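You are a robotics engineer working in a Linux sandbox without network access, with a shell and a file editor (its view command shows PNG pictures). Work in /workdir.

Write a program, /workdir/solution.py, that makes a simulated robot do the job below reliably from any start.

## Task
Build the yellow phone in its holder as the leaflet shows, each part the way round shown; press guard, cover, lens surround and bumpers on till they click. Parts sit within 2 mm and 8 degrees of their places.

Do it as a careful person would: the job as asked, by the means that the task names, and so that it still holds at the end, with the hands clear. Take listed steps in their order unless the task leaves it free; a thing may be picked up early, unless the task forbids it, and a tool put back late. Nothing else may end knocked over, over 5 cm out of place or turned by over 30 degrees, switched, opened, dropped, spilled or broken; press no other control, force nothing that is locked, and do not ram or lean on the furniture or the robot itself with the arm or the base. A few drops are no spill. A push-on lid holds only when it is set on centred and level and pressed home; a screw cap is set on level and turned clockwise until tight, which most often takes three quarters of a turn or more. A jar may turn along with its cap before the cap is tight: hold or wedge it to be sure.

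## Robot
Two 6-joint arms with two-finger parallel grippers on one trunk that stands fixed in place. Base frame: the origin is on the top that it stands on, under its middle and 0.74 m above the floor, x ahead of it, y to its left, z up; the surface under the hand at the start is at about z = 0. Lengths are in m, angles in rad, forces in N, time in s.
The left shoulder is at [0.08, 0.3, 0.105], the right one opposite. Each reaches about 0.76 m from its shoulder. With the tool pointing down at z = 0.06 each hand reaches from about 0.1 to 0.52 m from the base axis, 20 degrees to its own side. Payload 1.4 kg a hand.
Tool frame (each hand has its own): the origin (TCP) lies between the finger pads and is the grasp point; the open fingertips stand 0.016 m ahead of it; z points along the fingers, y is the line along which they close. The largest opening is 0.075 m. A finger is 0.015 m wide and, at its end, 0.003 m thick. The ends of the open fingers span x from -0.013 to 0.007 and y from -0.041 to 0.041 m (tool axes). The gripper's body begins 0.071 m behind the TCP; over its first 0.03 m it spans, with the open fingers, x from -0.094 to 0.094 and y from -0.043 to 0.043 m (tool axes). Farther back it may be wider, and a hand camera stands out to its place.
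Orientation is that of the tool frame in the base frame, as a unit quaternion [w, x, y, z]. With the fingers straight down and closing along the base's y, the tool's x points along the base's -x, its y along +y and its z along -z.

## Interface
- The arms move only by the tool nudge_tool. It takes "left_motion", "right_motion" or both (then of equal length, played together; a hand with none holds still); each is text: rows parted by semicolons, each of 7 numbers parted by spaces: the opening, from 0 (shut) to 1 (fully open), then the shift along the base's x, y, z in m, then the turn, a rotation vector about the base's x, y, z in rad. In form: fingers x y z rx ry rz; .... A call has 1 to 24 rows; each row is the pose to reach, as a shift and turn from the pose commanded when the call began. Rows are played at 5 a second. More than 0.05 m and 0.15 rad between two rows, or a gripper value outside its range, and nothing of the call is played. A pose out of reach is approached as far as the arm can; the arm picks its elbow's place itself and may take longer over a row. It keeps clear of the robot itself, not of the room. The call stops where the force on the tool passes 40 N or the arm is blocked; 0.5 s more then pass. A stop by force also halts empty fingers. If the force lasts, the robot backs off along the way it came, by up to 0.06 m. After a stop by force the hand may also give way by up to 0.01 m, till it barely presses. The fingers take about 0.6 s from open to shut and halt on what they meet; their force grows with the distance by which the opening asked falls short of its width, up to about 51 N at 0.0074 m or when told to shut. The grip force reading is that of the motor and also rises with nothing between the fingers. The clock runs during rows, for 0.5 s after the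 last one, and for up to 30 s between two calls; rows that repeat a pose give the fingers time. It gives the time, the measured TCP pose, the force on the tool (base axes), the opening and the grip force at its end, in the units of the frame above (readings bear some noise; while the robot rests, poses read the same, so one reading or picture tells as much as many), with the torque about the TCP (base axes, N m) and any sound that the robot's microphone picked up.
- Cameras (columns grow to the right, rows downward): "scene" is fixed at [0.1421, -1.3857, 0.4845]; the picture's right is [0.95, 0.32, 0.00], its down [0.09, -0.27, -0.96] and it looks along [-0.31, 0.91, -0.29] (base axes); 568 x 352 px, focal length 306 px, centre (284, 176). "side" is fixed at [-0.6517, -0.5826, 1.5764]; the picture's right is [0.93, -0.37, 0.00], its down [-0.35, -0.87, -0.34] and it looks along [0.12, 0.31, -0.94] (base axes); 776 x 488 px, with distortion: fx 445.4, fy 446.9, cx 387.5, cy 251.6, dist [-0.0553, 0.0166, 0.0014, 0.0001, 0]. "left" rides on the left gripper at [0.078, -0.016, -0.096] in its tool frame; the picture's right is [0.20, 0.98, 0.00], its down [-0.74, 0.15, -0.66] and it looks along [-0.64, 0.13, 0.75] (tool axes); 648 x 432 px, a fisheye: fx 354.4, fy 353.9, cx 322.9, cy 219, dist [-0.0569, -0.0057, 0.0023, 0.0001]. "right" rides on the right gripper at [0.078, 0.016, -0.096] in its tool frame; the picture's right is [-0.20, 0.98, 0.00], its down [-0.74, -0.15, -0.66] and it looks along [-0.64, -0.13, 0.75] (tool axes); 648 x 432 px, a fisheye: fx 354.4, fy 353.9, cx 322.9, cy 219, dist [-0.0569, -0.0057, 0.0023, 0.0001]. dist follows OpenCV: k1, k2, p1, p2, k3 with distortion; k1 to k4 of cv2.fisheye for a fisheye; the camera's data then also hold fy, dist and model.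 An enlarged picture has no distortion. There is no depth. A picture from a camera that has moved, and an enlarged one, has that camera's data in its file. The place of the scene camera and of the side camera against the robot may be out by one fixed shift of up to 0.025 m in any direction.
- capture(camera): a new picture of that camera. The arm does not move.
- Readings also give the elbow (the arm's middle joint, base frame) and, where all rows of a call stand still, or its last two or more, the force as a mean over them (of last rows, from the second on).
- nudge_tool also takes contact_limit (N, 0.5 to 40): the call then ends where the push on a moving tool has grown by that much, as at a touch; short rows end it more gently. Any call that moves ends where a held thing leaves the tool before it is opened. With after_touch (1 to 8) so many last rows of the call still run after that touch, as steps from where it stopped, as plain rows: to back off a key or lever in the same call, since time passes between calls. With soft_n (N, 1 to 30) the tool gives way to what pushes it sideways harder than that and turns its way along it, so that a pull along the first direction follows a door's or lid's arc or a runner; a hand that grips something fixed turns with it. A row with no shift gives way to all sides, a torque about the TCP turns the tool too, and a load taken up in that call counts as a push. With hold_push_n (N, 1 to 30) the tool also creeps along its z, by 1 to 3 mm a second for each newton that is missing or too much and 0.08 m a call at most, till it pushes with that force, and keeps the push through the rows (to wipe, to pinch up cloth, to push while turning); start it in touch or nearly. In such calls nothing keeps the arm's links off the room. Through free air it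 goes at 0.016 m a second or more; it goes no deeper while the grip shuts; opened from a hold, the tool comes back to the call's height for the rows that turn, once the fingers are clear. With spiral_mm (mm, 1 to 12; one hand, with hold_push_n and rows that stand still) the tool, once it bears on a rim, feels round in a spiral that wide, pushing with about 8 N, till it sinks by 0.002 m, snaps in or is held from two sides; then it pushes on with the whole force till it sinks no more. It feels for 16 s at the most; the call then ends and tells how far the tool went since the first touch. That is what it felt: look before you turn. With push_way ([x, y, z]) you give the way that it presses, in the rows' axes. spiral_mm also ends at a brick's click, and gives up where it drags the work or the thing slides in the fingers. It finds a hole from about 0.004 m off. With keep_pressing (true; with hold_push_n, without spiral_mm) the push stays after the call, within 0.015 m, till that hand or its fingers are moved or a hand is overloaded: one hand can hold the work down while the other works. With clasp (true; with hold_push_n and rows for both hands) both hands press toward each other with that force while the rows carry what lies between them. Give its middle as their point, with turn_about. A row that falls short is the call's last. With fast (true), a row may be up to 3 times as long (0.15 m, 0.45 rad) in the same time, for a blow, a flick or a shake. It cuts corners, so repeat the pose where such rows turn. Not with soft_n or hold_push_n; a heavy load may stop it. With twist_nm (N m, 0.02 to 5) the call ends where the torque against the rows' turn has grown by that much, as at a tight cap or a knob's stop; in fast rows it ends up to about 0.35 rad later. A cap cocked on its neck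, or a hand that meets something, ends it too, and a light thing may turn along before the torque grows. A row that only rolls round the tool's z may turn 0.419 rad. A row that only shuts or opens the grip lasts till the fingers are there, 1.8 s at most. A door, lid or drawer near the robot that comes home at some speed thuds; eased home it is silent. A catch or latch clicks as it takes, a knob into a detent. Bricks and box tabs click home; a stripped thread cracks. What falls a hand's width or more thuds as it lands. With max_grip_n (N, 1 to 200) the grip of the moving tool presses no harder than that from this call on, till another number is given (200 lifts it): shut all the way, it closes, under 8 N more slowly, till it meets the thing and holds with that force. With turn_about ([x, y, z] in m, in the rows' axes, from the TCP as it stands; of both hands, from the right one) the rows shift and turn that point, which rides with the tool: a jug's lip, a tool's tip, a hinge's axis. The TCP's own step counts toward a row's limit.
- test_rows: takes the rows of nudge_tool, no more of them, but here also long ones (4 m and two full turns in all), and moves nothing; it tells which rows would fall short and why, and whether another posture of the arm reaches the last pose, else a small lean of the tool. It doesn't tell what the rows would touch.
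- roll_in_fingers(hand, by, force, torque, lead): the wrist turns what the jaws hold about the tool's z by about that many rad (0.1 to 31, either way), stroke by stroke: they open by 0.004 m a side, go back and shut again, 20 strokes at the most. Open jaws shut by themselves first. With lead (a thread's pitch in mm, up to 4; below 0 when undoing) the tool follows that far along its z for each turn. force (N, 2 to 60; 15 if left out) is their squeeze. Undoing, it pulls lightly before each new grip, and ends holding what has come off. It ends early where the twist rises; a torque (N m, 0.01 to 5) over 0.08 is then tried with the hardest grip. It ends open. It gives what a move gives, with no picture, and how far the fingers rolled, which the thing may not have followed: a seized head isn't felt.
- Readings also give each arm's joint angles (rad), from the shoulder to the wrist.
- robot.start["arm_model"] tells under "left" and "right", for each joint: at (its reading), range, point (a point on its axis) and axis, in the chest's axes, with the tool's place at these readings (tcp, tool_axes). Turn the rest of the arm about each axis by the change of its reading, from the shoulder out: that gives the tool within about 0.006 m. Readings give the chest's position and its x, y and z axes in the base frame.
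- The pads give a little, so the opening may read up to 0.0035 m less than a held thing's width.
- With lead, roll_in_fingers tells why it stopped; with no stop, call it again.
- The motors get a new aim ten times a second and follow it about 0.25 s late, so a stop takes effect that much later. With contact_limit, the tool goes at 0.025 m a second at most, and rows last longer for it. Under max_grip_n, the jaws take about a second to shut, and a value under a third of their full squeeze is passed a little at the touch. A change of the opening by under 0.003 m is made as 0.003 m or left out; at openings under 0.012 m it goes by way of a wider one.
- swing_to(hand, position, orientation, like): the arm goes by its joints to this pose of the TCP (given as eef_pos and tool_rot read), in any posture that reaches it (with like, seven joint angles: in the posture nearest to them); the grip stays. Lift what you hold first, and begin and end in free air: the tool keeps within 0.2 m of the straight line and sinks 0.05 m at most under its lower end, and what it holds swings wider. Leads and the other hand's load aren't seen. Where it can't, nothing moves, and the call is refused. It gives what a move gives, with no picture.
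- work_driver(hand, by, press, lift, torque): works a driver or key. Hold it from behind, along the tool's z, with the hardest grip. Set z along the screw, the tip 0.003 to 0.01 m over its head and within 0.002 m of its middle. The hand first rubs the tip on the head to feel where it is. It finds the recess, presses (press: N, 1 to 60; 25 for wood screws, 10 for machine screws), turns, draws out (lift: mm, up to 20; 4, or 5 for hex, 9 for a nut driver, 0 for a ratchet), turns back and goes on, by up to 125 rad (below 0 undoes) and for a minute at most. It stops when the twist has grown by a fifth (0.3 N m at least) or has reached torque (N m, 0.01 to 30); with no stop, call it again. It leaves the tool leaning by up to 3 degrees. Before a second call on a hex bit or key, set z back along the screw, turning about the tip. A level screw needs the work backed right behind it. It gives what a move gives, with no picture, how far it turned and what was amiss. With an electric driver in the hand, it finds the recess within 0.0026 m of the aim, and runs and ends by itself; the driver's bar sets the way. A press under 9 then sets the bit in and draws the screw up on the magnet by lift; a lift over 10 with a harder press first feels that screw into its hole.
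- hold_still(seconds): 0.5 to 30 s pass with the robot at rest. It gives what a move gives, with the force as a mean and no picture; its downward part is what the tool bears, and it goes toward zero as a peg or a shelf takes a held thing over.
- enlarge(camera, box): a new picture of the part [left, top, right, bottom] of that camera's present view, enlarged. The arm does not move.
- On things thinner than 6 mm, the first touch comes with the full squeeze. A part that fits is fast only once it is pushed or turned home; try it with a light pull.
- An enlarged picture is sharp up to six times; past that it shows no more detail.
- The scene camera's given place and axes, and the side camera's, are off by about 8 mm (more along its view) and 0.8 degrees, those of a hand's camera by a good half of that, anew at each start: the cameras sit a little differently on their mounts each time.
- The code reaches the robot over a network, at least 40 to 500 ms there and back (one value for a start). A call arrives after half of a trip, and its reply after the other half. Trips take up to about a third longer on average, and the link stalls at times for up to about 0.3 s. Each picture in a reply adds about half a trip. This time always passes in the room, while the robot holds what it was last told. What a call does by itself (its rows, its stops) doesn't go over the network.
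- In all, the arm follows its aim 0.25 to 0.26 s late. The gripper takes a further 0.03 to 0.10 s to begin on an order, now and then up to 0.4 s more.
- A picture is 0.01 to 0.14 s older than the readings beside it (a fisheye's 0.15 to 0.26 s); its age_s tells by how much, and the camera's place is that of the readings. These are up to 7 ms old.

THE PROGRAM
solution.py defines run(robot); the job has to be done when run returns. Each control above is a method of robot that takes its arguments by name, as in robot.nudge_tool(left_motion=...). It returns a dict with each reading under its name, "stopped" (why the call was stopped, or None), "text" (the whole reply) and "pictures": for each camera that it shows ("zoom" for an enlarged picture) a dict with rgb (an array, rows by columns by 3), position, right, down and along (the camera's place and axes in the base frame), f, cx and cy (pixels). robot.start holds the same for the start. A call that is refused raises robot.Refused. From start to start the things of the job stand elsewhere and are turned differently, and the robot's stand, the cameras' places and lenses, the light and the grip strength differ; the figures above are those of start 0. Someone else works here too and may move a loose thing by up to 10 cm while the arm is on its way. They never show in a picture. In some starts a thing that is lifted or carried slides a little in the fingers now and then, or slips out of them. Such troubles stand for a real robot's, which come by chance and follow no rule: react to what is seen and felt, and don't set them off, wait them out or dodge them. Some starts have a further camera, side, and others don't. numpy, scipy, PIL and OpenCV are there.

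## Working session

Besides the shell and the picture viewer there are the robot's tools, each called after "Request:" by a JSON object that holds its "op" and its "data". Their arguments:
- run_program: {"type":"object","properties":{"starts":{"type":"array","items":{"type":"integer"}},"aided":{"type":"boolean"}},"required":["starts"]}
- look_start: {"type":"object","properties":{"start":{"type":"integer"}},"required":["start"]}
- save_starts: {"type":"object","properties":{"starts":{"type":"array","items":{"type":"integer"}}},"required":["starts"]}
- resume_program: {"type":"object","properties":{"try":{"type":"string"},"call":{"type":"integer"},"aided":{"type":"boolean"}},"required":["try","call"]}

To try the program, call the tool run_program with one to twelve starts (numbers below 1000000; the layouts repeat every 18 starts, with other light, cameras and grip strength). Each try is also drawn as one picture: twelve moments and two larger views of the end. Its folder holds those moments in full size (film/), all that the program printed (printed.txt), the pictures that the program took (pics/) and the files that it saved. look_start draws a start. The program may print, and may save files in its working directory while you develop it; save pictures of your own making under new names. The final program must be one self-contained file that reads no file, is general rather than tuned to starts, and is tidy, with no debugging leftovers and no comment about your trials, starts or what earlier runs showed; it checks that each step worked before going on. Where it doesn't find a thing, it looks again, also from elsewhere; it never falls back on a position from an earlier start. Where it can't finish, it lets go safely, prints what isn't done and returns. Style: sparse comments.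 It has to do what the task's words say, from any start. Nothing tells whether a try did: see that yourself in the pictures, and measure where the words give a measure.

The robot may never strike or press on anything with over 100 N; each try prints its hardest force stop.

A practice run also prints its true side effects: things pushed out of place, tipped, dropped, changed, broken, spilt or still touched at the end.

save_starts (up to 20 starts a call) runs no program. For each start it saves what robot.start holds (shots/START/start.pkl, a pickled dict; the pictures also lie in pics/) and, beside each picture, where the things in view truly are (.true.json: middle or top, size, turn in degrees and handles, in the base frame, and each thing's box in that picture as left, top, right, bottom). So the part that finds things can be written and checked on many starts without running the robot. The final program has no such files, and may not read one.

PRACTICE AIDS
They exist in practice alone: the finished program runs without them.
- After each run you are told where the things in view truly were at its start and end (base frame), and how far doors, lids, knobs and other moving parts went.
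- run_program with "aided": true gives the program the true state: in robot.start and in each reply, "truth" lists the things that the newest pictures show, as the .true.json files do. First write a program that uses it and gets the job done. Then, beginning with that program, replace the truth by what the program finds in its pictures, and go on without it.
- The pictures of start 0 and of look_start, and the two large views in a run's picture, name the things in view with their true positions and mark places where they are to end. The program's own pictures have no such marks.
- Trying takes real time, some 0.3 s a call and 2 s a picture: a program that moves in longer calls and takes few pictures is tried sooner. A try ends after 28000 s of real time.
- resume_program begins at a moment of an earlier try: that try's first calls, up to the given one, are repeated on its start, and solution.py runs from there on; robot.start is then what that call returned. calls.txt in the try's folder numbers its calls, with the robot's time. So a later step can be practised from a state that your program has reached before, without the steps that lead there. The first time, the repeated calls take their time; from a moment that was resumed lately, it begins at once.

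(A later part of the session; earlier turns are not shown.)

```bash
cd /workdir; ls; ls src; wc -l src/*; grep FLIP runs/042*/trace.txt | cut -c1-220
```

```text
__pycache__
build.sh
dev
lib.py
pics
runs
shots
solution.py
src
start0
truth_all.txt
a_geometry.py
b_shapes.py
c_view.py
d_rig.py
e_arm.py
f_locate.py
g_parts.py
h_bench.py
i_sight.py
j_plan.py
k_work.py
   117 src/a_geometry.py
   142 src/b_shapes.py
   117 src/c_view.py
   102 src/d_rig.py
   333 src/e_arm.py
    79 src/f_locate.py
    80 src/g_parts.py
   159 src/h_bench.py
   413 src/i_sight.py
   270 src/j_plan.py
   566 src/k_work.py
  2378 total
runs/042_start3/trace.txt:FLIP logic board seen 0 true 0 [ 80.35 135.14  17.05]
runs/042_start3/trace.txt:FLIP  move left c6.8 tilts 45 60 w 25.0 drop 12 [-38.   186.55  35.68]
runs/042_start3/trace.txt:FLIP logic board seen 180 true 180 [-33.94 213.85  10.5 ]
runs/042_start3/trace.txt:FLIP port board seen 0 true 0 [  -4.93 -169.81   18.03]
runs/042_start3/trace.txt:FLIP  move right c8.9 tilts 45 60 w 16.0 drop 31 [-88.04 124.    19.41]
runs/042_start3/trace.txt:FLIP port board seen 180 true 173 [-101.75  123.8    11.02]
runs/042_start3/trace.txt:FLIP  move right c11.2 tilts 34 71 w 16.0 drop 36 [-109.96   38.     19.14]
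runs/042_start3/trace.txt:FLIP port board seen 0 true 0 [-124.57   37.21   11.02]
runs/042_start3/trace.txt:FLIP trouble list index out of range
runs/042_start3/trace.txt:FLIP port board seen 0 true 0 [-124.5    37.26   11.02]
runs/042_start3/trace.txt:FLIP trouble list index out of range
runs/042_start3/trace.txt:FLIP port board seen 0 true 0 [-124.46   37.34   11.03]
runs/042_start3/trace.txt:FLIP trouble list index out of range
runs/042_start3/trace.txt:FLIP port board seen 0 true 0 [-124.5    37.32   11.02]
runs/042_start3/trace.txt:FLIP trouble list index out of range
runs/042_start3/trace.txt:FLIP port board seen 0 true 0 [-124.46   37.35   11.02]
runs/042_start3/trace.txt:FLIP trouble list index out of range
runs/042_start3/trace.txt:FLIP guard seen 0 true 0 [ 80.2  204.79  17.7 ]
runs/042_start3/trace.txt:FLIP  move left c4.7 tilts 45 60 w 28.1 drop 11 [-40.   186.31  36.47]
runs/042_start3/trace.txt:FLIP guard seen 0 true 180 [-36.16 212.19  10.75]
runs/042_start3/trace.txt:FLIP battery seen 0 true 0 [  95.15 -139.9    12.8 ]
runs/042_start3/trace.txt:FLIP  move right c4.4 tilts 34 71 w 54.6 drop 17 [-96.33  20.    39.94]
runs/042_start3/trace.txt:FLIP battery seen 0 true 180 [-131.23   17.61   12.91]
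runs/042_start3/trace.txt:FLIP lens surround seen 0 true 0 [  95.37 -214.82   17.49]
runs/042_start3/trace.txt:FLIP  move right c6.1 tilts 45 60 w 18.8 drop 27 [-82.33 132.    26.27]
runs/042_start3/trace.txt:FLIP lens surround seen 0 true 180 [-99.94 133.46  10.72]
runs/042_start3/trace.txt:FLIP  move right c14.3 tilts 34 71 w 18.8 drop 30 [-100.33   26.     26.27]
runs/042_start3/trace.txt:FLIP lens surround seen 0 true 0 [-118.51   25.82   10.72]
runs/042_start3/trace.txt:FLIP  move right c14.4 tilts 34 71 w 18.8 drop 30 [-100.33   26.     26.27]
runs/042_start3/trace.txt:FLIP lens surround seen 0 true 180 [-122.41   10.61   10.72]
runs/042_start4/trace.txt:FLIP logic board seen 0 true 0 [ 80.11 135.28  17.47]
runs/042_start4/trace.txt:FLIP  move left c7.8 tilts 45 60 w 25.0 drop 12 [-96.55 -48.    35.68]
runs/042_start4/trace.txt:FLIP trouble the logic board is not as it was
runs/042_start4/trace.txt:FLIP logic board seen 0 true 0 [ 80.09 135.29  17.44]
runs/042_start4/trace.txt:FLIP  move left c8.7 tilts 34 71 w 54.6 drop 35 [-96.75 -24.72  21.38]
runs/042_start4/trace.txt:FLIP logic board seen 180 true 180 [-112.32  -18.33   10.5 ]
runs/042_start4/trace.txt:FLIP trouble the right hand did not get to [-101.  -48.   54.]
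runs/042_start4/trace.txt:FLIP trouble the right hand did not get to [-101.  -48.   54.]
runs/042_start4/trace.txt:FLIP trouble the right hand did not get to [-101.  -48.   53.]
runs/042_start4/trace.txt:FLIP trouble the right hand did not get to [-101.  -48.   53.]
runs/042_start4/trace.txt:FLIP trouble the right hand did not get to [-101.  -48.   53.]
runs/042_start4/trace.txt:FLIP trouble the right hand did not get to [-101.  -48.   53.]
runs/042_start4/trace.txt:FLIP trouble the right hand did not get to [-101.  -48.   53.]
runs/042_start4/trace.txt:FLIP trouble the right hand did not get to [-101.  -48.   48.]
runs/042_start4/trace.txt:FLIP trouble the right hand did not get to [-101.  -48.   48.]
runs/042_start4/trace.txt:FLIP trouble the right hand did not get to [-101.  -48.   48.]
runs/042_start4/trace.txt:FLIP trouble the right hand did not get to [-101.  -48.   48.]
runs/042_start4/trace.txt:FLIP trouble the right hand did not get to [-101.  -48.   48.]
runs/042_start4/trace.txt:FLIP trouble the right hand did not get to [-101.  -48.   48.]
runs/042_start4/trace.txt:FLIP trouble the right hand did not get to [-101.  -48.   48.]
runs/042_start4/trace.txt:FLIP trouble the right hand did not get to [-101.  -48.   48.]
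runs/042_start4/trace.txt:FLIP trouble the right hand did not get to [-101.  -48.   48.]
runs/042_start4/trace.txt:FLIP trouble the right hand did not get to [-101.  -48.   48.]
runs/042_start4/trace.txt:FLIP trouble the right hand did not get to [-101.  -48.   48.]
runs/042_start4/trace.txt:FLIP trouble the right hand did not get to [-101.  -48.   48.]
runs/042_start4/trace.txt:FLIP trouble the right hand did not get to [-101.  -48.   48.]
runs/042_start4/trace.txt:FLIP trouble the right hand did not get to [-101.  -48.   48.]
runs/042_start4/trace.txt:FLIP trouble the right hand did not get to [-101.  -48.   48.]
runs/042_start4/trace.txt:FLIP trouble the right hand did not get to [-101.  -48.   48.]
runs/042_start4/trace.txt:FLIP trouble the right hand did not get to [-101.  -48.   48.]
runs/042_start7/trace.txt:FLIP logic board seen 0 true 0 [ 80.08 135.28  17.49]
runs/042_start7/trace.txt:FLIP  move left c7.0 tilts 45 60 w 25.0 drop 12 [ -90.55 -118.     35.68]
runs/042_start7/trace.txt:FLIP logic board seen 180 true 180 [-117.57 -117.34   10.5 ]
runs/042_start7/trace.txt:FLIP port board seen 0 true 0 [  -4.88 -169.87   18.01]
runs/042_start7/trace.txt:FLIP  move right c9.2 tilts 45 60 w 16.0 drop 36 [-106.31 -154.98   19.41]
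runs/042_start7/trace.txt:FLIP trouble the port board is not as it was
runs/042_start7/trace.txt:FLIP port board seen 0 true 0 [  -4.87 -169.87   18.  ]
runs/042_start7/trace.txt:FLIP  move right c9.2 tilts 45 60 w 21.0 drop 37 [-106.31 -154.98   17.  ]
runs/042_start7/trace.txt:FLIP port board seen 180 true 173 [-114.62 -153.15   11.02]
runs/042_start7/trace.txt:FLIP  move left c11.2 tilts 34 71 w 16.0 drop 45 [-109.96 -154.     19.14]
runs/042_start7/trace.txt:FLIP port board seen 0 true 0 [-122.11 -151.88   11.03]
runs/042_start7/trace.txt:FLIP trouble list index out of range
runs/042_start7/trace.txt:FLIP port board seen 0 true 0 [-122.11 -151.85   11.03]
runs/042_start7/trace.txt:FLIP trouble list index out of range
runs/042_start7/trace.txt:FLIP port board seen 0 true 0 [-122.03 -151.74   11.03]
runs/042_start7/trace.txt:FLIP trouble list index out of range
runs/042_start7/trace.txt:FLIP port board seen 0 true 0 [-122.12 -151.81   11.03]
runs/042_start7/trace.txt:FLIP trouble list index out of range
runs/042_start7/trace.txt:FLIP guard seen 0 true 0 [ 80.17 205.07  17.68]
runs/042_start7/trace.txt:FLIP  move left c4.7 tilts 45 60 w 28.1 drop 11 [  2.   146.31  36.47]
runs/042_start7/trace.txt:FLIP guard seen 0 true 180 [  7.19 181.51  10.75]
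runs/042_start7/trace.txt:FLIP battery seen 0 true 0 [  95.03 -139.78   12.8 ]
runs/042_start7/trace.txt:FLIP  move right c4.4 tilts 34 71 w 54.6 drop 17 [ -82.33 -104.     39.94]
runs/042_start7/trace.txt:FLIP battery seen 0 true 180 [-113.6  -107.65   12.8 ]
runs/042_start7/trace.txt:FLIP lens surround seen 1 true 0 [  95.56 -214.66   17.19]
runs/042_start7/trace.txt:FLIP  move right c6.1 tilts 45 60 w 18.8 drop 27 [-100.56 -158.83   26.27]
runs/042_start7/trace.txt:FLIP lens surround seen 0 true 180 [-116.73 -150.42   10.73]
runs/042_start7/trace.txt:FLIP  move right c14.3 tilts 34 71 w 18.8 drop 30 [-100.33 -158.     26.27]
runs/042_start7/trace.txt:FLIP lens surround seen 0 true 0 [-119.97 -160.51   10.73]
runs/042_start7/trace.txt:FLIP  move left c14.4 tilts 34 71 w 18.8 drop 30 [-100.33 -158.     26.27]
runs/042_start7/trace.txt:FLIP lens surround seen 0 true 180 [-119.77 -155.91   10.73]
runs/042_start8/trace.txt:FLIP logic board seen 0 true 0 [ 80.03 135.27  17.51]
runs/042_start8/trace.txt:FLIP  move left c7.2 tilts 45 60 w 25.0 drop 12 [ -60.55 -134.     35.68]
runs/042_start8/trace.txt:FLIP logic board seen 180 true 180 [ -84.38 -132.58   10.41]
runs/042_start8/trace.txt:FLIP port board seen 0 true 0 [  -4.93 -169.89   18.01]
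runs/042_start8/trace.txt:FLIP  move right c9.1 tilts 45 60 w 16.0 drop 31 [ -64.04 -130.     19.41]
runs/042_start8/trace.txt:FLIP trouble the port board is not as it was
runs/042_start8/trace.txt:FLIP port board seen 1 true 0 [  -4.68 -169.82   17.66]
runs/042_start8/trace.txt:FLIP  move right c9.5 tilts 45 59 w 21.0 drop 35 [ -64.04 -130.     17.  ]
runs/042_start8/trace.txt:FLIP port board seen 180 true 173 [ -73.68 -131.44   11.02]
runs/042_start8/trace.txt:FLIP  move left c11.7 tilts 34 71 w 21.0 drop 43 [ -67.69 -129.02   16.73]
runs/042_start8/trace.txt:FLIP port board seen 0 true 0 [ -77.36 -125.03   11.03]
runs/042_start8/trace.txt:FLIP trouble list index out of range
runs/042_start8/trace.txt:FLIP port board seen 0 true 0 [ -77.37 -125.03   11.02]
runs/042_start8/trace.txt:FLIP trouble list index out of range
runs/042_start8/trace.txt:FLIP port board seen 0 true 0 [ -77.36 -125.02   11.03]
runs/042_start8/trace.txt:FLIP trouble list index out of range
runs/042_start8/trace.txt:FLIP port board seen 0 true 0 [ -77.35 -125.02   11.03]
runs/042_start8/trace.txt:FLIP trouble list index out of range
runs/042_start8/trace.txt:FLIP guard seen 0 true 0 [ 80.18 204.84  17.78]
runs/042_start8/trace.txt:FLIP  move left c4.9 tilts 45 60 w 28.1 drop 11 [ -60.31 -134.     36.47]
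runs/042_start8/trace.txt:FLIP guard seen 0 true 174 [ -86.43 -131.18   10.75]
runs/042_start8/trace.txt:FLIP battery seen 0 true 0 [  55.15 -123.77   12.8 ]
runs/042_start8/trace.txt:FLIP  move left c4.7 tilts 45 60 w 54.6 drop 9 [ -6.   152.33  39.94]
runs/042_start8/trace.txt:FLIP battery seen 0 true 180 [ -4.58 188.15  12.8 ]
runs/042_start8/trace.txt:FLIP lens surround seen 0 true 0 [  95.5  -214.67   17.3 ]
runs/042_start8/trace.txt:FLIP  move right c6.3 tilts 45 60 w 18.8 drop 28 [ -60.33 -132.     26.27]
runs/042_start8/trace.txt:FLIP lens surround seen 0 true 180 [ -75.85 -130.92   10.72]
runs/042_start8/trace.txt:FLIP  move right c14.5 tilts 34 71 w 18.8 drop 30 [ -62.   -130.33   26.27]
runs/042_start8/trace.txt:FLIP lens surround seen 0 true 0 [ -53.51 -152.33   10.72]
runs/042_start8/trace.txt:FLIP  move right c14.3 tilts 34 71 w 18.8 drop 30 [ -60.33 -132.     26.27]
runs/042_start8/trace.txt:FLIP lens surround seen 0 true 180 [ -76.87 -133.59   10.72]
```

```bash
cd /workdir; cat src/k_work.py
```

```text
PATIENCE = 1800  # Seconds for one part.


class Job:
    """Both arms and what they know of the bench."""

    def __init__(self, robot):
        self.bench = Bench()
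        self.arms = [Arm(robot, side, self.bench.fixed) for side in ('left', 'right')]
        self.refuted, self.refusal, self.deadline, self.overturned = [], robot.Refused, np.inf, False

    @property
    def clock(self):
        return max(arm.reply['clock'] for arm in self.arms)

    @property
    def clicked(self):
        return any(arm.clicked for arm in self.arms)

    def go(self, arm, T, grip=None):
        """Rises, crosses over and comes down to T, with the other arm out of the way."""
        for other in self.arms:
            if other is not arm:
                park(other)
        step = gap(T, arm.tool)
        if norm(step[:2]) > 6 or norm(step[3:]) > 0.1:
            if arm.tool[2, 3] < CRUISE - 3:
                arm.rise(CRUISE - arm.tool[2, 3])
            if grip is not None and grip < arm.grip:
                arm.fingers(grip)
            arm.travel(shifted(T, max(CRUISE - T[2, 3], 0) * Z), grip, rest=0)
        if not arm.line(T, grip, pace=10, rest=1):
            arm.bar(T)

    def nearest(self, point):
        return sorted(self.arms, key=lambda arm: norm(point - arm.shoulder) + 60 * arm.parked)

    def face(self, point, height, rolls, arms=None):
        """Brings a hand to look at a point; gives its arm, or None."""
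        for arm in arms or self.nearest(point):
            for T in facing(arm, point, height, rolls):
                try:
                    self.go(arm, T, OPEN)
                    return arm
                except Trouble:
                    continue
        return None

    def look(self, arm, point, radius, rough, *without):
        """An enlarged view round a point. What it shows of the phone or the mat corrects the hand's pose."""
        view = arm.look(point, radius)
        others = self.bench.solids(point, 2 * radius, *without)
        if arm.load:
            others += placed(arm.load.part.kind.shape.solids, arm.tool @ arm.load.hold)
        covered = any(part.seated and part.kind is COVER for part in self.bench.parts)
        doubt, reaches = ([3, 3, 2.5] + [0.5 * DEG] * 3, (7, 4, 2, 1, 0.5)) if rough else (
            [1, 1, 1] + [0.2 * DEG] * 3, (2, 1, 0.5))
        trust = (1, 0, 0) if OUTER.covers(point[None])[0] and radius < 100 else (1, 0.3, 0.6)
        fit = arm.fit_rig(view, doubt, reaches, trust, covered, others)
        trace('  rig %.2f' % fit.support, fit.count, gap(fit.T, arm.tool)[:3], gap(fit.T, arm.tool)[3:] / DEG, 'sd', np.sqrt(np.diag(fit.covariance))[:3])  #DBG
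        arm.height_known = fit.count > 30 and fit.support > 0.4 and fit.covariance[2, 2] < 0.25
        if fit.count > 30 and fit.support > 0.4:
            if rough and fit.count > 80 and len(arm.sightings) < 30:
                arm.note_sighting(fit)
            arm.local = gap(fit.T, arm.true_pose(arm.q, arm.errors))
        view.T = arm.camera
        return view

    def scan(self, point, roll, arms=None):
        """A view from high up of what lies round a point, with its arm; or None."""
        rolls = (roll, 0.7 * roll, 0) if roll else (0, 1.3, -1.3)
        if arm := self.face(point, 150, rolls, arms):
            view = self.look(arm, point, 110, True)
            log('tile', arm, view, P=point)  #DBG
            return view, arm
        return None

    def is_new(self, part):
        return self.bench.lacks(part.kind) and not part.among(self.refuted) and not any(
            part.overlaps(other) for other in self.bench.parts)

    def survey(self):
        """Finds the phone with both hands, then the leaflet and the parts."""
        for arm, other in zip(self.arms, self.arms[::-1]):
            park(other)
            settle_in(arm)
        self.bench.add_robot(*(arm.shoulder for arm in self.arms))
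        scans = []
        for arm in self.arms[::-1]:
            for point, roll in tiles(arm, self.bench.robot):
                if not any(norm(point - seen) < 1 for _, _, seen in scans) and (scan := self.scan(point, roll, [arm])):
                    scans.append((*scan, point))
        foot = find_leaflet([view for view, _, _ in scans])
        trace('leaflet', foot is not None and foot[:2, 3])  #DBG
        if foot is not None:
            self.bench.add_leaflet(foot)
        for thorough in (False, True):
            kinds = [kind for kind in KINDS if self.bench.lacks(kind)]
            for part in by_worth(part for view, arm, point in scans if kinds
                                 for part in sift(Sight(view, arm, self.bench), kinds, point, (340, 340), thorough)):
                if (thorough or part.sure) and self.is_new(part):
                    self.bench.add(part)
                    trace('  adopt', describe(part))  #DBG

    def leads(self, kind, near, shift):
        """Likely finds of a part, first round a point and then all over the bench; the doubtful ones last."""
        near = np.r_[near[:2], MAT_TOP]
        around = [(near, 0)] + [(near + turn(Z * a * DEG) @ X * 60, roll)
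                                for a, roll in ((0, 1.3), (90, -1.3), (180, 1.3), (270, -1.3))]
        everywhere = sorted((tile for arm in self.arms for tile in tiles(arm, self.bench.robot)),
                            key=lambda tile: norm(tile[0] - near))
        doubtful = []
        for stops in (around, everywhere):
            for point, roll in stops:
                if scan := self.scan(point + shift, roll):
                    sight = Sight(*scan, self.bench)
                    found = by_worth(sift(sight, [kind], point + shift, (340, 340), True) + [
                        part for part in sight.traced(kind, point) if part.support > 0.6 and part.share > -0.3])
                    trace('  leads', [describe(part) for part in found[:3]])  #DBG
                    doubtful += found
                    yield from (part for part in found if part.sure)
            fresh = (part for part in by_worth(doubtful) if self.is_new(part))
            yield from islice(fresh, 2 if stops is around else 5)

    def search(self, kind, near):
        for shift in (0 * X, 30 * X + 45 * Y, 30 * X - 45 * Y):
            for lead in self.leads(kind, near, shift):
                if self.is_new(lead) and (part := self.inspect(lead)):
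                    return part
            if self.clock > self.deadline:
                break
            self.refuted.clear()
            # It may have been taken for another part.
            for other in list(self.bench.parts):
                if other in self.bench.parts and not other.seated and self.bench.lacks(kind) and mistakable(kind, other.kind):
                    self.inspect(other)
            if not self.bench.lacks(kind):
                raise Trouble(f'the {kind.name} was taken for another part')
        raise Lost(f'the {kind.name} was not found')

    def inspect(self, part):
        """Has a close look at a part, from more sides if in doubt. Gives it as it truly lies, or None."""
        kind, point = part.kind, part.middle
        self.bench.parts = [known for known in self.bench.parts if known is not part]
        rivals = [other for other in KINDS if mistakable(kind, other) and (
            self.bench.lacks(other) or any(known.kind is other and not known.sure for known in self.bench.parts))]
        sights, guesses, best = [], [], None
        for rolls in ((0, 0.7, -0.7), (1.3, 1.8, 0.7), (-1.3, -1.8, -0.7)):
            if arm := self.face(point, 55, rolls):
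                sights.append(Sight(self.look(arm, point, max(60, kind.radius + 20), True), arm, self.bench))
                guesses += sights[-1].examine(rivals, part)[:6]
                best = next(iter(by_worth(agreed(sights, guesses) if sights[1:] else guesses)), None)
                trace('  inspect', describe(best))  #DBG
                log('inspect', arm, sights[-1].view, parts=[best])  #DBG
                if plain(best, sights) if best and best.worth > 0 else sights[1:]:
                    break
        if best:
            best.T = true_way_up(best, sights)
            ground = self.bench.relief().at(apply(best.T, best.kind.shape.faces[:, :3]))
            rest = levelled(best, ground.max())
            if np.ptp(ground) < 0.1 and (abs(gap(rest.T, best.T)[2:5]) < (1.5, 2.5 * DEG, 2.5 * DEG)).all():
                best.T = rest.T
        if best and self.credible(best):
            if not self.bench.lacks(best.kind):
                self.bench.parts.remove(min(self.bench.loose(best.kind), key=lambda known: known.worth))
            self.bench.add(best)
            if best.kind is kind:
                return best
        self.refuted.append(part)
        return None

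    def credible(self, part):
        """On the phone a part's colours may not stand out, so its outline will do till the fingers find otherwise."""
        outlined = lies_at(part, nearest_place(part)) or part.support > 0.55 and OUTER.covers(part.middle[None])[0]
        return part.support > 0.4 and (part.share > min(0, 1 - 1.5 * part.support) or (
            outlined and part.share > -0.45 and part.worth > 0 and not part.among(self.refuted)))

    def refute(self, part):
        self.bench.parts.remove(part)
        self.refuted.append(part)

    def feel_ground(self, arm, T):
        """Learns the hand's height by touching what lies under the open fingers at T."""
        relief, tips = self.bench.relief(), hand_points(arm.opening - 0.6, arm.opening, 0)
        for depth in range(5, 14, 4):
            arm.line(shifted(T, (relief.lift(T, tips) - depth) * Z), pace=2, rest=1)
            if arm.read[2, 3] - arm.aim[2, 3] > 3:
                trace('  ground', relief.lift(arm.tool, tips))  #DBG
                arm.local[2] += np.clip(relief.lift(arm.tool, tips), -4, 4)
                return

    def track(self, arm, move, rough):
        """Finds the part anew from the hand that is about to take it."""
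        part = move.part
        sight = Sight(self.look(arm, part.middle, max(60, part.kind.radius + 15), rough, part), arm, self.bench, [part])
        shift, spin = (3, 4) if rough else (1.5, 2)
        doubt = doubt_in(pose(), (shift, shift, 0.05), (0.1, 0.1, spin)) if part.flat else doubt_in(
            pose(), (shift, shift, 0.5), [spin] * 3)
        seen = sight.follow(part, 2 * shift, doubt)
        trace('  track', describe(seen), gap(seen.T, part.T)[:3], gap(seen.T, part.T)[3:] / DEG)  #DBG
        log('track', arm, sight.view, parts=[seen])  #DBG
        if seen.support < 0.35 or seen.share < -0.55 or seen.T[:3, 2] @ part.T[:3, 2] < 0.7:
            arm.barred.append(part.T @ inv(move.hold))
            raise Trouble(f'the {part.kind.name} is not as it was')
        part.T = seen.T
        return part.T @ inv(move.hold)

    def pick(self, move):
        arm, part = move.arm, move.part
        tool = part.T @ inv(move.hold)
        up = unit(Z - tool[:3, 1] * tool[2, 1])
        self.go(arm, shifted(tool, 18 * up), move.opening)
        tool, between = self.track(arm, move, True), False
        for _ in range(5):
            if not between:
                arm.line(shifted(tool, (part.kind.size[2] + 5) * up), pace=4)
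                arm.settle(shifted(tool, (part.kind.size[2] + 5) * up), 1)
                tool = self.track(arm, move, False)
                if not arm.line(tool, pace=3):
                    arm.bar(tool)
                if part.flat and not arm.height_known and part.bottom < 1:
                    self.feel_ground(arm, tool)
            between = arm.settle(tool, 0.6, 0.35, min(2 + (move.opening - move.width) / 4, 4))
            tool = self.track(arm, move, False)
            miss = gap(tool, arm.tool)[:3] @ tool[:3, :3]
            trace('  miss', miss)  #DBG
            if (abs(miss) < (1.2, 1, 0.6 if part.kind.chunky else 0.45)).all():
                break
        # Rubber is met gently, lest it shoot out of the fingers.
        grip, force = (7, 5) if part.kind is BUMPER else (0, 18)
        arm.fingers(grip, max_grip_n=force)
        arm.fingers(0)
        trace('  held', arm.opening, move.width)  #DBG
        if not -(6.5 if part.kind is BUMPER else 2.2) < arm.opening - move.width < 1.2:
            arm.barred.append(tool)
            if arm.opening < 1 and part.share < 0:
                self.refute(part)
            elif arm.opening > 1:
                arm.fingers(move.opening, max_grip_n=200)
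            raise Trouble(f'the fingers did not get hold of the {part.kind.name}')
        # The pads have centred the part and squared it to themselves.
        hold = inv(arm.tool) @ part.T
        way = hold[:3, :3] @ move.hold[1, :3]
        hold = shifted(hold, spin=np.cross(way, Y) * (Z + X if part.kind.symmetry else X))
        move.hold = shifted(hold, -apply(hold, part.kind.body.z[1] / 2 * Z)[1] * Y)
        arm.load = move
        self.bench.parts.remove(part)
        arm.rise(8, pace=4)

    def shove(self, part, planner):
        """Pushes a part along the ground with one finger, if there is a way to."""
        arm = min(self.arms, key=lambda arm: norm(part.middle - arm.shoulder))
        park(arm)
        for (start, end), opening in planner.shoves(arm, part)[:100]:
            inward = unit((arm.shoulder - start[:3, 3]) * (1, 1, 0))
            above = shifted(start, CRUISE * Z)
            if arm.allows(shifted(np.array([shifted(above, -70 * inward), above, start, end]), 3 * inward), opening):
                break
        else:
            return False
        trace('===== shove', arm.side, start[:3, 3], end[:3, 3], start[:3, 2], opening)  #DBG
        move = Move(arm, part, inv(start) @ part.T, 0, opening, None, 0)
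        self.go(arm, shifted(start, 20 * Z), opening)
        off = gap(self.track(arm, move, True), start)[:3] * (1, 1, 0)
        arm.settle(shifted(start, off + (part.kind.size[2] + 5) * Z), 1)
        self.feel_ground(arm, shifted(start, off))
        arm.line(shifted(start, off + 0.5 * Z), pace=3, rest=1)
        arm.line(shifted(end, off + 0.5 * Z), pace=4, rest=1)
        part.T = shifted(part.T, end[:3, 3] - start[:3, 3])
        arm.line(shifted(arm.tool, 3 * unit(start[:3, 3] - end[:3, 3])), pace=4)
        arm.rise(15, pace=5)
        return True

    def drag(self, part, angle):
        """Draws a part along under the shut fingertips, at an angle to the way onto the phone."""
        way = turn(Z * angle) @ unit(np.clip(part.middle, -35 * Y, 35 * Y) - part.middle * (1, 1, 0) + 1e-6 * X)
        hull, step = apply(part.T, part.kind.body.hull()), min(2 * part.kind.radius, 40) * way
        lead = 0.3 * part.middle + 0.7 * hull[hull @ way > (hull @ way).max() - 3].mean(0)
        ground = self.bench.relief(part).at(apply(part.T, part.kind.shape.faces[:, :3]) + step).max()
        if not (arm := self.face(lead, 55, (0, 0.7, -0.7))):
            raise Trouble(f'no way to take the {part.kind.name}')
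        trace('===== shove drag', arm.side, lead, step)  #DBG
        self.look(arm, lead, 60, True)
        top = pose(np.r_[lead[:2], hull[:, 2].max() + 4], arm.tool[:3, :3])
        arm.fingers(0)
        arm.settle(top, 1)
        top[2, 3] = min(lead[2], ground + part.kind.body.z[1]) - 4
        arm.line(top, pace=3, rest=1)
        arm.line(shifted(top, step), pace=4, rest=1)
        part.T = shifted(part.T, step / 2)
        arm.rise(20, pace=5)

    def in_hand(self, arm, move, view, prior, rough):
        """The hold as the view shows it."""
        part, tool = Part(move.part.kind, arm.tool @ move.hold), arm.tool
        sight = Sight(view, arm, self.bench)
        if rough:
            seen = sight.follow(part, 4, doubt_in(tool, (1.5, 0.3, 1.5), (0.5, 6, 0.7)), tool[:3, 1])
            slide = gap(seen.T, part.T)
            if norm(slide[:3]) > 1.2 or norm(slide[3:]) > 3 * DEG:
                prior = inv(tool) @ seen.T
            trace('  slide', describe(seen), slide[:3], slide[3:] / DEG)  #DBG
            part = seen
        seen = sight.judge(part.kind, part.T, doubt_in(tool, (0.4, 0.25, 0.25), (0.3, 0.6, 0.6)), (1, 0.6, 0.4), tool @ prior)
        if seen.support < 0.65:
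            slid = sight.follow(seen, 3, doubt_in(tool, (1.5, 0.4, 1), (3, 6, 2)), tool[:3, 1])
            if slid.support > max(seen.support + 0.15, 0.55):
                trace('  slide', describe(slid), gap(slid.T, seen.T)[:3], gap(slid.T, seen.T)[3:] / DEG)  #DBG
                seen, prior = slid, inv(tool) @ slid.T
        move.hold = inv(tool) @ seen.T
        trace('  in hand', describe(seen), gap(move.hold, prior)[:3], gap(move.hold, prior)[3:] / DEG)  #DBG
        log('in hand', arm, view, parts=[seen])  #DBG
        return prior

    def let_go(self, arm):
        """Opens just enough. Fingers that jam on something would lift it, so they try again higher up."""
        move, opening = arm.load, min(arm.load.width + 2.6, OPEN)
        for _ in range(4):
            move.part.T, arm.load = arm.tool @ move.hold, None
            arm.fingers(opening, max_grip_n=200)
            arm.fingers(opening)
            if arm.opening > opening - 0.8:
                break
            trace('  JAMMED', arm.opening, opening)  #DBG
            arm.fingers(0)
            arm.rise(2, pace=1)
        self.bench.parts.append(move.part)
        arm.rise(14, pace=3)

    def stage(self, move):
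        """Sets the held part down on the mat; a flat one that is held on edge is left to fall over."""
        arm, relief = move.arm, self.bench.relief()
        if not move.part.kind.chunky and abs(move.goal[2, 2]) < 0.5:
            self.go(arm, shifted(move.goal @ inv(move.hold), (move.drop(relief) + 7) * Z))
            self.let_go(arm)
            move.part.T, self.overturned = levelled(Part(move.part.kind, move.goal), MAT_TOP).T, False
            return
        self.go(arm, shifted(move.goal @ inv(move.hold), 10 * Z))
        view = self.look(arm, arm.tool[:3, 3], 65, True)
        self.in_hand(arm, move, view, move.hold, True)
        goal = move.goal if tilt_of(move.goal @ inv(move.hold)) > 139 * DEG else arm.tool @ move.hold
        tool = goal @ inv(move.hold)
        points = np.vstack([move.outline, hand_points(move.width, move.width + 3, 0)])
        tool = shifted(tool, relief.lift(tool, points) * Z)
        arm.settle(shifted(tool, 2 * Z), 1)
        arm.line(shifted(tool, -1.2 * Z), pace=1, rest=1)
        self.let_go(arm)

    def line_up(self, move, prior, height, rough=False):
        """Looks at the held part and gives its miss from the pose at that height over its goal."""
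        arm, goal = move.arm, move.goal
        view = self.look(arm, goal[:3, 3] + 5 * Z, view_radius(move.part.kind, goal), rough)
        prior[:] = self.in_hand(arm, move, view, prior, rough)
        miss = gap(shifted(goal, height * Z), arm.tool @ move.hold)
        trace('  miss', miss[:3], miss[3:] / DEG)  #DBG
        return norm(miss[:2]) + abs(miss[5]) * move.part.kind.radius / 2, -miss[2]

    def insert(self, move):
        """Lines the held part up over its place, and lowers it in or lets it drop the last bit."""
        arm, kind, relief, prior = move.arm, move.part.kind, self.bench.relief(), move.hold.copy()

        def at(height):
            return shifted(move.goal @ inv(move.hold), height * Z)

        high = max(kind.mouth, move.clear(relief)) + 2.5
        self.go(arm, at(high + 3))
        self.line_up(move, prior, high + 3, True)
        caught = True
        for k in range(7):
            low = max(kind.mouth, move.drop(relief)) + 0.8
            if caught and high > low + 3:
                for _ in range(3):
                    arm.settle(at(high), 0.5)
                    if self.line_up(move, prior, high)[0] < 0.6:
                        break
                arm.line(at(low), pace=2)
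            arm.settle(at(low), 0.35, 0.45)
            aside, above = self.line_up(move, prior, low)
            caught = above > 1.3
            trace('  down %.1f/%.1f/%.1f' % (high, low, above))  #DBG
            if aside < 0.36 + 0.07 * k and above < 0.7 + 0.1 * k:
                break
        drop = move.drop(relief)
        trace('  drop', drop, 'mouth', kind.mouth)  #DBG
        if drop < kind.mouth - 0.5:
            arm.circle(at(drop - 1.5), np.r_[0, 1, 2, 2.5, np.linspace(3, 0, 12)], 0.15)
            if drop > 0.5:
                arm.circle(at(drop + 0.3), np.linspace(2, 0, 8))
        self.let_go(arm)

    def touch(self, arm, top, height):
        """Comes down lightly on something; if the hand strays on the way, again with that made up for."""
        aim = top
        for k in range(3):
            if k:
                trace('  STRAY', gap(arm.tool, top)[:2])  #DBG
                aim = shifted(aim, 0.8 * gap(top, arm.tool)[:3] * (1, 1, 0))
                arm.rise(height + 4, pace=4)
            arm.settle(shifted(aim, height * Z), 0.7)
            arm.line(shifted(aim, -5 * Z), pace=2, rest=1)
            if norm(gap(top, arm.tool)[:2]) < 2.2:
                break

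    def push(self, arm, top, most):
        """Presses ever harder, keeping the hand from tipping, till it clicks."""
        lean = np.zeros(3)
        for depth in range(13, 100, 7):
            if self.clicked or arm.force[2] > most or not arm.line(shifted(top, -depth * Z, lean), pace=3, rest=1):
                break
            lean += gap(top, arm.tool)[3:]
        arm.line(shifted(top, -4 * Z), pace=8, rest=1)

    def seat(self, part):
        """Presses a part home, rubbing it about if it sits too high, and checks that it is in."""
        kind, goal = part.kind, nearest_place(part)
        point, radius = goal[:3, 3] + 3 * Z, view_radius(part.kind, goal)
        part.T = goal
        options = [(*pressing_pose(arm, part, self.bench.relief(), self.bench.relief(part)), arm) for arm in self.arms]
        _, top, opening, arm = min(options, key=lambda option: option[0])
        if top is None:
            raise Trouble(f'no way to press the {kind.name}')
        if arm.parked:
            self.go(arm, shifted(top, 20 * Z), OPEN)
        for rub in (0, 4, 6):
            sight = Sight(self.look(arm, point, radius, not arm.local.any(), part), arm, self.bench, [part])
            seen = sight.follow(Part(kind, shifted(goal, kind.clicks * Z)), 3, doubt_in(goal, (1.5, 1.5, 0.7), (4, 4, 4)))
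            off = gap(seen.T, goal)
            trace('  left', describe(seen), off[:3], off[3:] / DEG)  #DBG
            log('left', arm, sight.view, parts=[seen])  #DBG
            if seen.support < 0.3 or seen.share < -0.6 or not lies_at(seen, goal):
                break
            # The surround looks the same either way up, but upside down it sinks home without a click.
            if rub and kind is SURROUND and off[2] < 0.6:
                self.overturned = True
                break
            self.go(arm, shifted(top, 9 * Z), opening)
            self.look(arm, point, radius, True)
            if rub:
                self.touch(arm, shifted(top, off[:3] * (1, 1, 0)), 5 + kind.clicks)
                arm.circle(shifted(top, -3 * Z), np.r_[0, 1, 2, 3, [rub] * 6, np.linspace(rub, 0, 12)], 0)
                arm.rise(8, pace=4)
            self.touch(arm, top, 3 + kind.clicks)
            if kind.clicks:
                self.push(arm, top, kind.push)
                part.seated = self.clicked
                trace('  pressed', rub, '0', self.clicked, arm.side)  #DBG
            else:
                self.look(arm, point, radius, False)
                heights = heights_over(part, arm.tool)
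                part.seated = heights.min() < 1.3 and heights.max() > -1.1 and off[2] < 2 and norm(off[3:5]) < 5.5 * DEG
                trace('  pressed', rub, 'high %.2f %.2f' % (heights.min(), heights.max()), gap(arm.tool, top)[:2])  #DBG
            arm.rise(16, pace=5)
            if part.seated:
                return
            arm.fingers(OPEN)
            if not kind.clicks and heights.max() < -1.4:
                self.refute(part)
                raise Trouble(f'the {kind.name} is not where it seemed to be')
        part.T = seen.T if seen.support > 0.3 else goal
        raise Trouble(f'the {kind.name} did not go home')

    def free_hands(self):
        """Sets down what a hand still holds, and lifts it clear."""
        for arm in self.arms:
            if arm.load:
                part = arm.load.part
                spot = min(free_spots([arm], part.kind, self.bench.relief()), key=lambda spot: norm(spot - arm.tool[:3, 3]))
                arm.load.goal = pose(spot + 5 * Z, (arm.tool @ arm.load.hold)[:3, :3])
                self.stage(arm.load)
            elif not arm.parked and arm.tool[2, 3] < CRUISE - 3:
                arm.fingers(max(arm.grip, min(arm.opening + 4, OPEN)) if arm.opening > 3 else arm.grip, max_grip_n=200)
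                arm.rise(CRUISE - arm.tool[2, 3], pace=6)

    def install(self, kind, place):
        near, coaxed, angle = place[:3, 3], False, 0
        for arm in self.arms:
            arm.clicked, arm.barred = False, []
        self.deadline, self.overturned = self.clock + PATIENCE, False
        for _ in range(24):
            if self.clock > self.deadline:
                break
            try:
                self.free_hands()
                part = min(self.bench.loose(kind), key=lambda part: norm(part.middle - place[:3, 3]), default=None)
                near = part.middle if part else near
                part = part and self.inspect(part) or self.search(kind, near)
                if self.overturned:
                    part.T = kind.twins(part.T)[0]
                planner = Planner(self.arms, self.bench, part, place)
                move = planner.plan(part)
                if lies_at(part, place) and not (move and coaxed):
                    coaxed = True
                    return self.seat(part)
                if not move:
                    for arm in self.arms:
                        arm.barred.clear()
                    if not self.shove(part, planner):
                        self.drag(part, angle)
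                        angle += 2.4
                    continue
                trace('=====', kind.name, move.arm.side, 'final' if move.final else 'relay', 'cost %.1f' % move.cost, 'hold', move.hold[:3, 3], 'tilts', 180 - tilt_of(part.T @ inv(move.hold)) / DEG, 180 - tilt_of(move.goal @ inv(move.hold)) / DEG, move.width, move.opening, move.goal[:3, 3])  #DBG
                self.pick(move)
                self.arms[0].clicked = self.arms[1].clicked = coaxed = False
                if not move.final:
                    self.stage(move)
                    continue
                self.insert(move)
                coaxed = True
                return self.seat(part)
            except Slipped as trouble:
                print(f'{kind.name}: it slipped out of the fingers')
                trace('!!! slipped')  #DBG
                fallen = trouble.args[0]
                fallen.T = shifted(fallen.T, self.bench.relief().lift(fallen.T, kind.hull) * Z)
                self.bench.parts.append(fallen)
            except (Trouble, self.refusal) as trouble:
                print(f'{kind.name}: {trouble}')
                trace('!!!', trouble)  #DBG
        raise Lost(f'the {kind.name} is not in its place')


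def mistakable(kind, other):
    return 0.6 < other.radius / kind.radius < 1.6


def nearest_place(part):
    """Of the poses that are right for a part, the one nearest to its own."""
    places = [T for place in part.kind.places for T in part.kind.alike(place)]
    return min(places, key=lambda T: norm(gap(T, part.T) * (1, 1, 1, 10, 10, 10)))


def lies_at(part, place):
    """Whether a part is so near its place that a finger can coax it in."""
    offs = gap(part.kind.alike(place), part.T)
    return norm(offs[0, :2]) < 5 and norm(offs[:, 3:]).min() < 25 * DEG


def heights_over(part, tool):
    """How far the shut fingers stand over a part, were they a little off to this side or that."""
    relief = Relief()
    relief.add(part)
    return -relief.lift(shifted(tool, 0.7 * np.array([X, Y, -X, -Y])), hand_points(-0.6, 0, 0))


def view_radius(kind, goal):
    """Wide enough to show the part and the nearer end of the phone."""
    return max(45, kind.radius + 15, 92 - abs(goal[1, 3]))


def run(robot):
    job = Job(robot)
    steps = [(kind, place) for kind in KINDS for place in kind.places]
    try:
        job.survey()
        while steps:
            job.install(*steps[0])
            steps.pop(0)
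    except (Trouble, Lost, robot.Refused) as trouble:
        print(f'Gave up: {trouble}. Not built in:', ', '.join(kind.name for kind, _ in steps))
    for step in (job.free_hands, *(partial(park, arm) for arm in job.arms)):
        try:
            step()
        except (Trouble, robot.Refused) as trouble:
            print(trouble)
```

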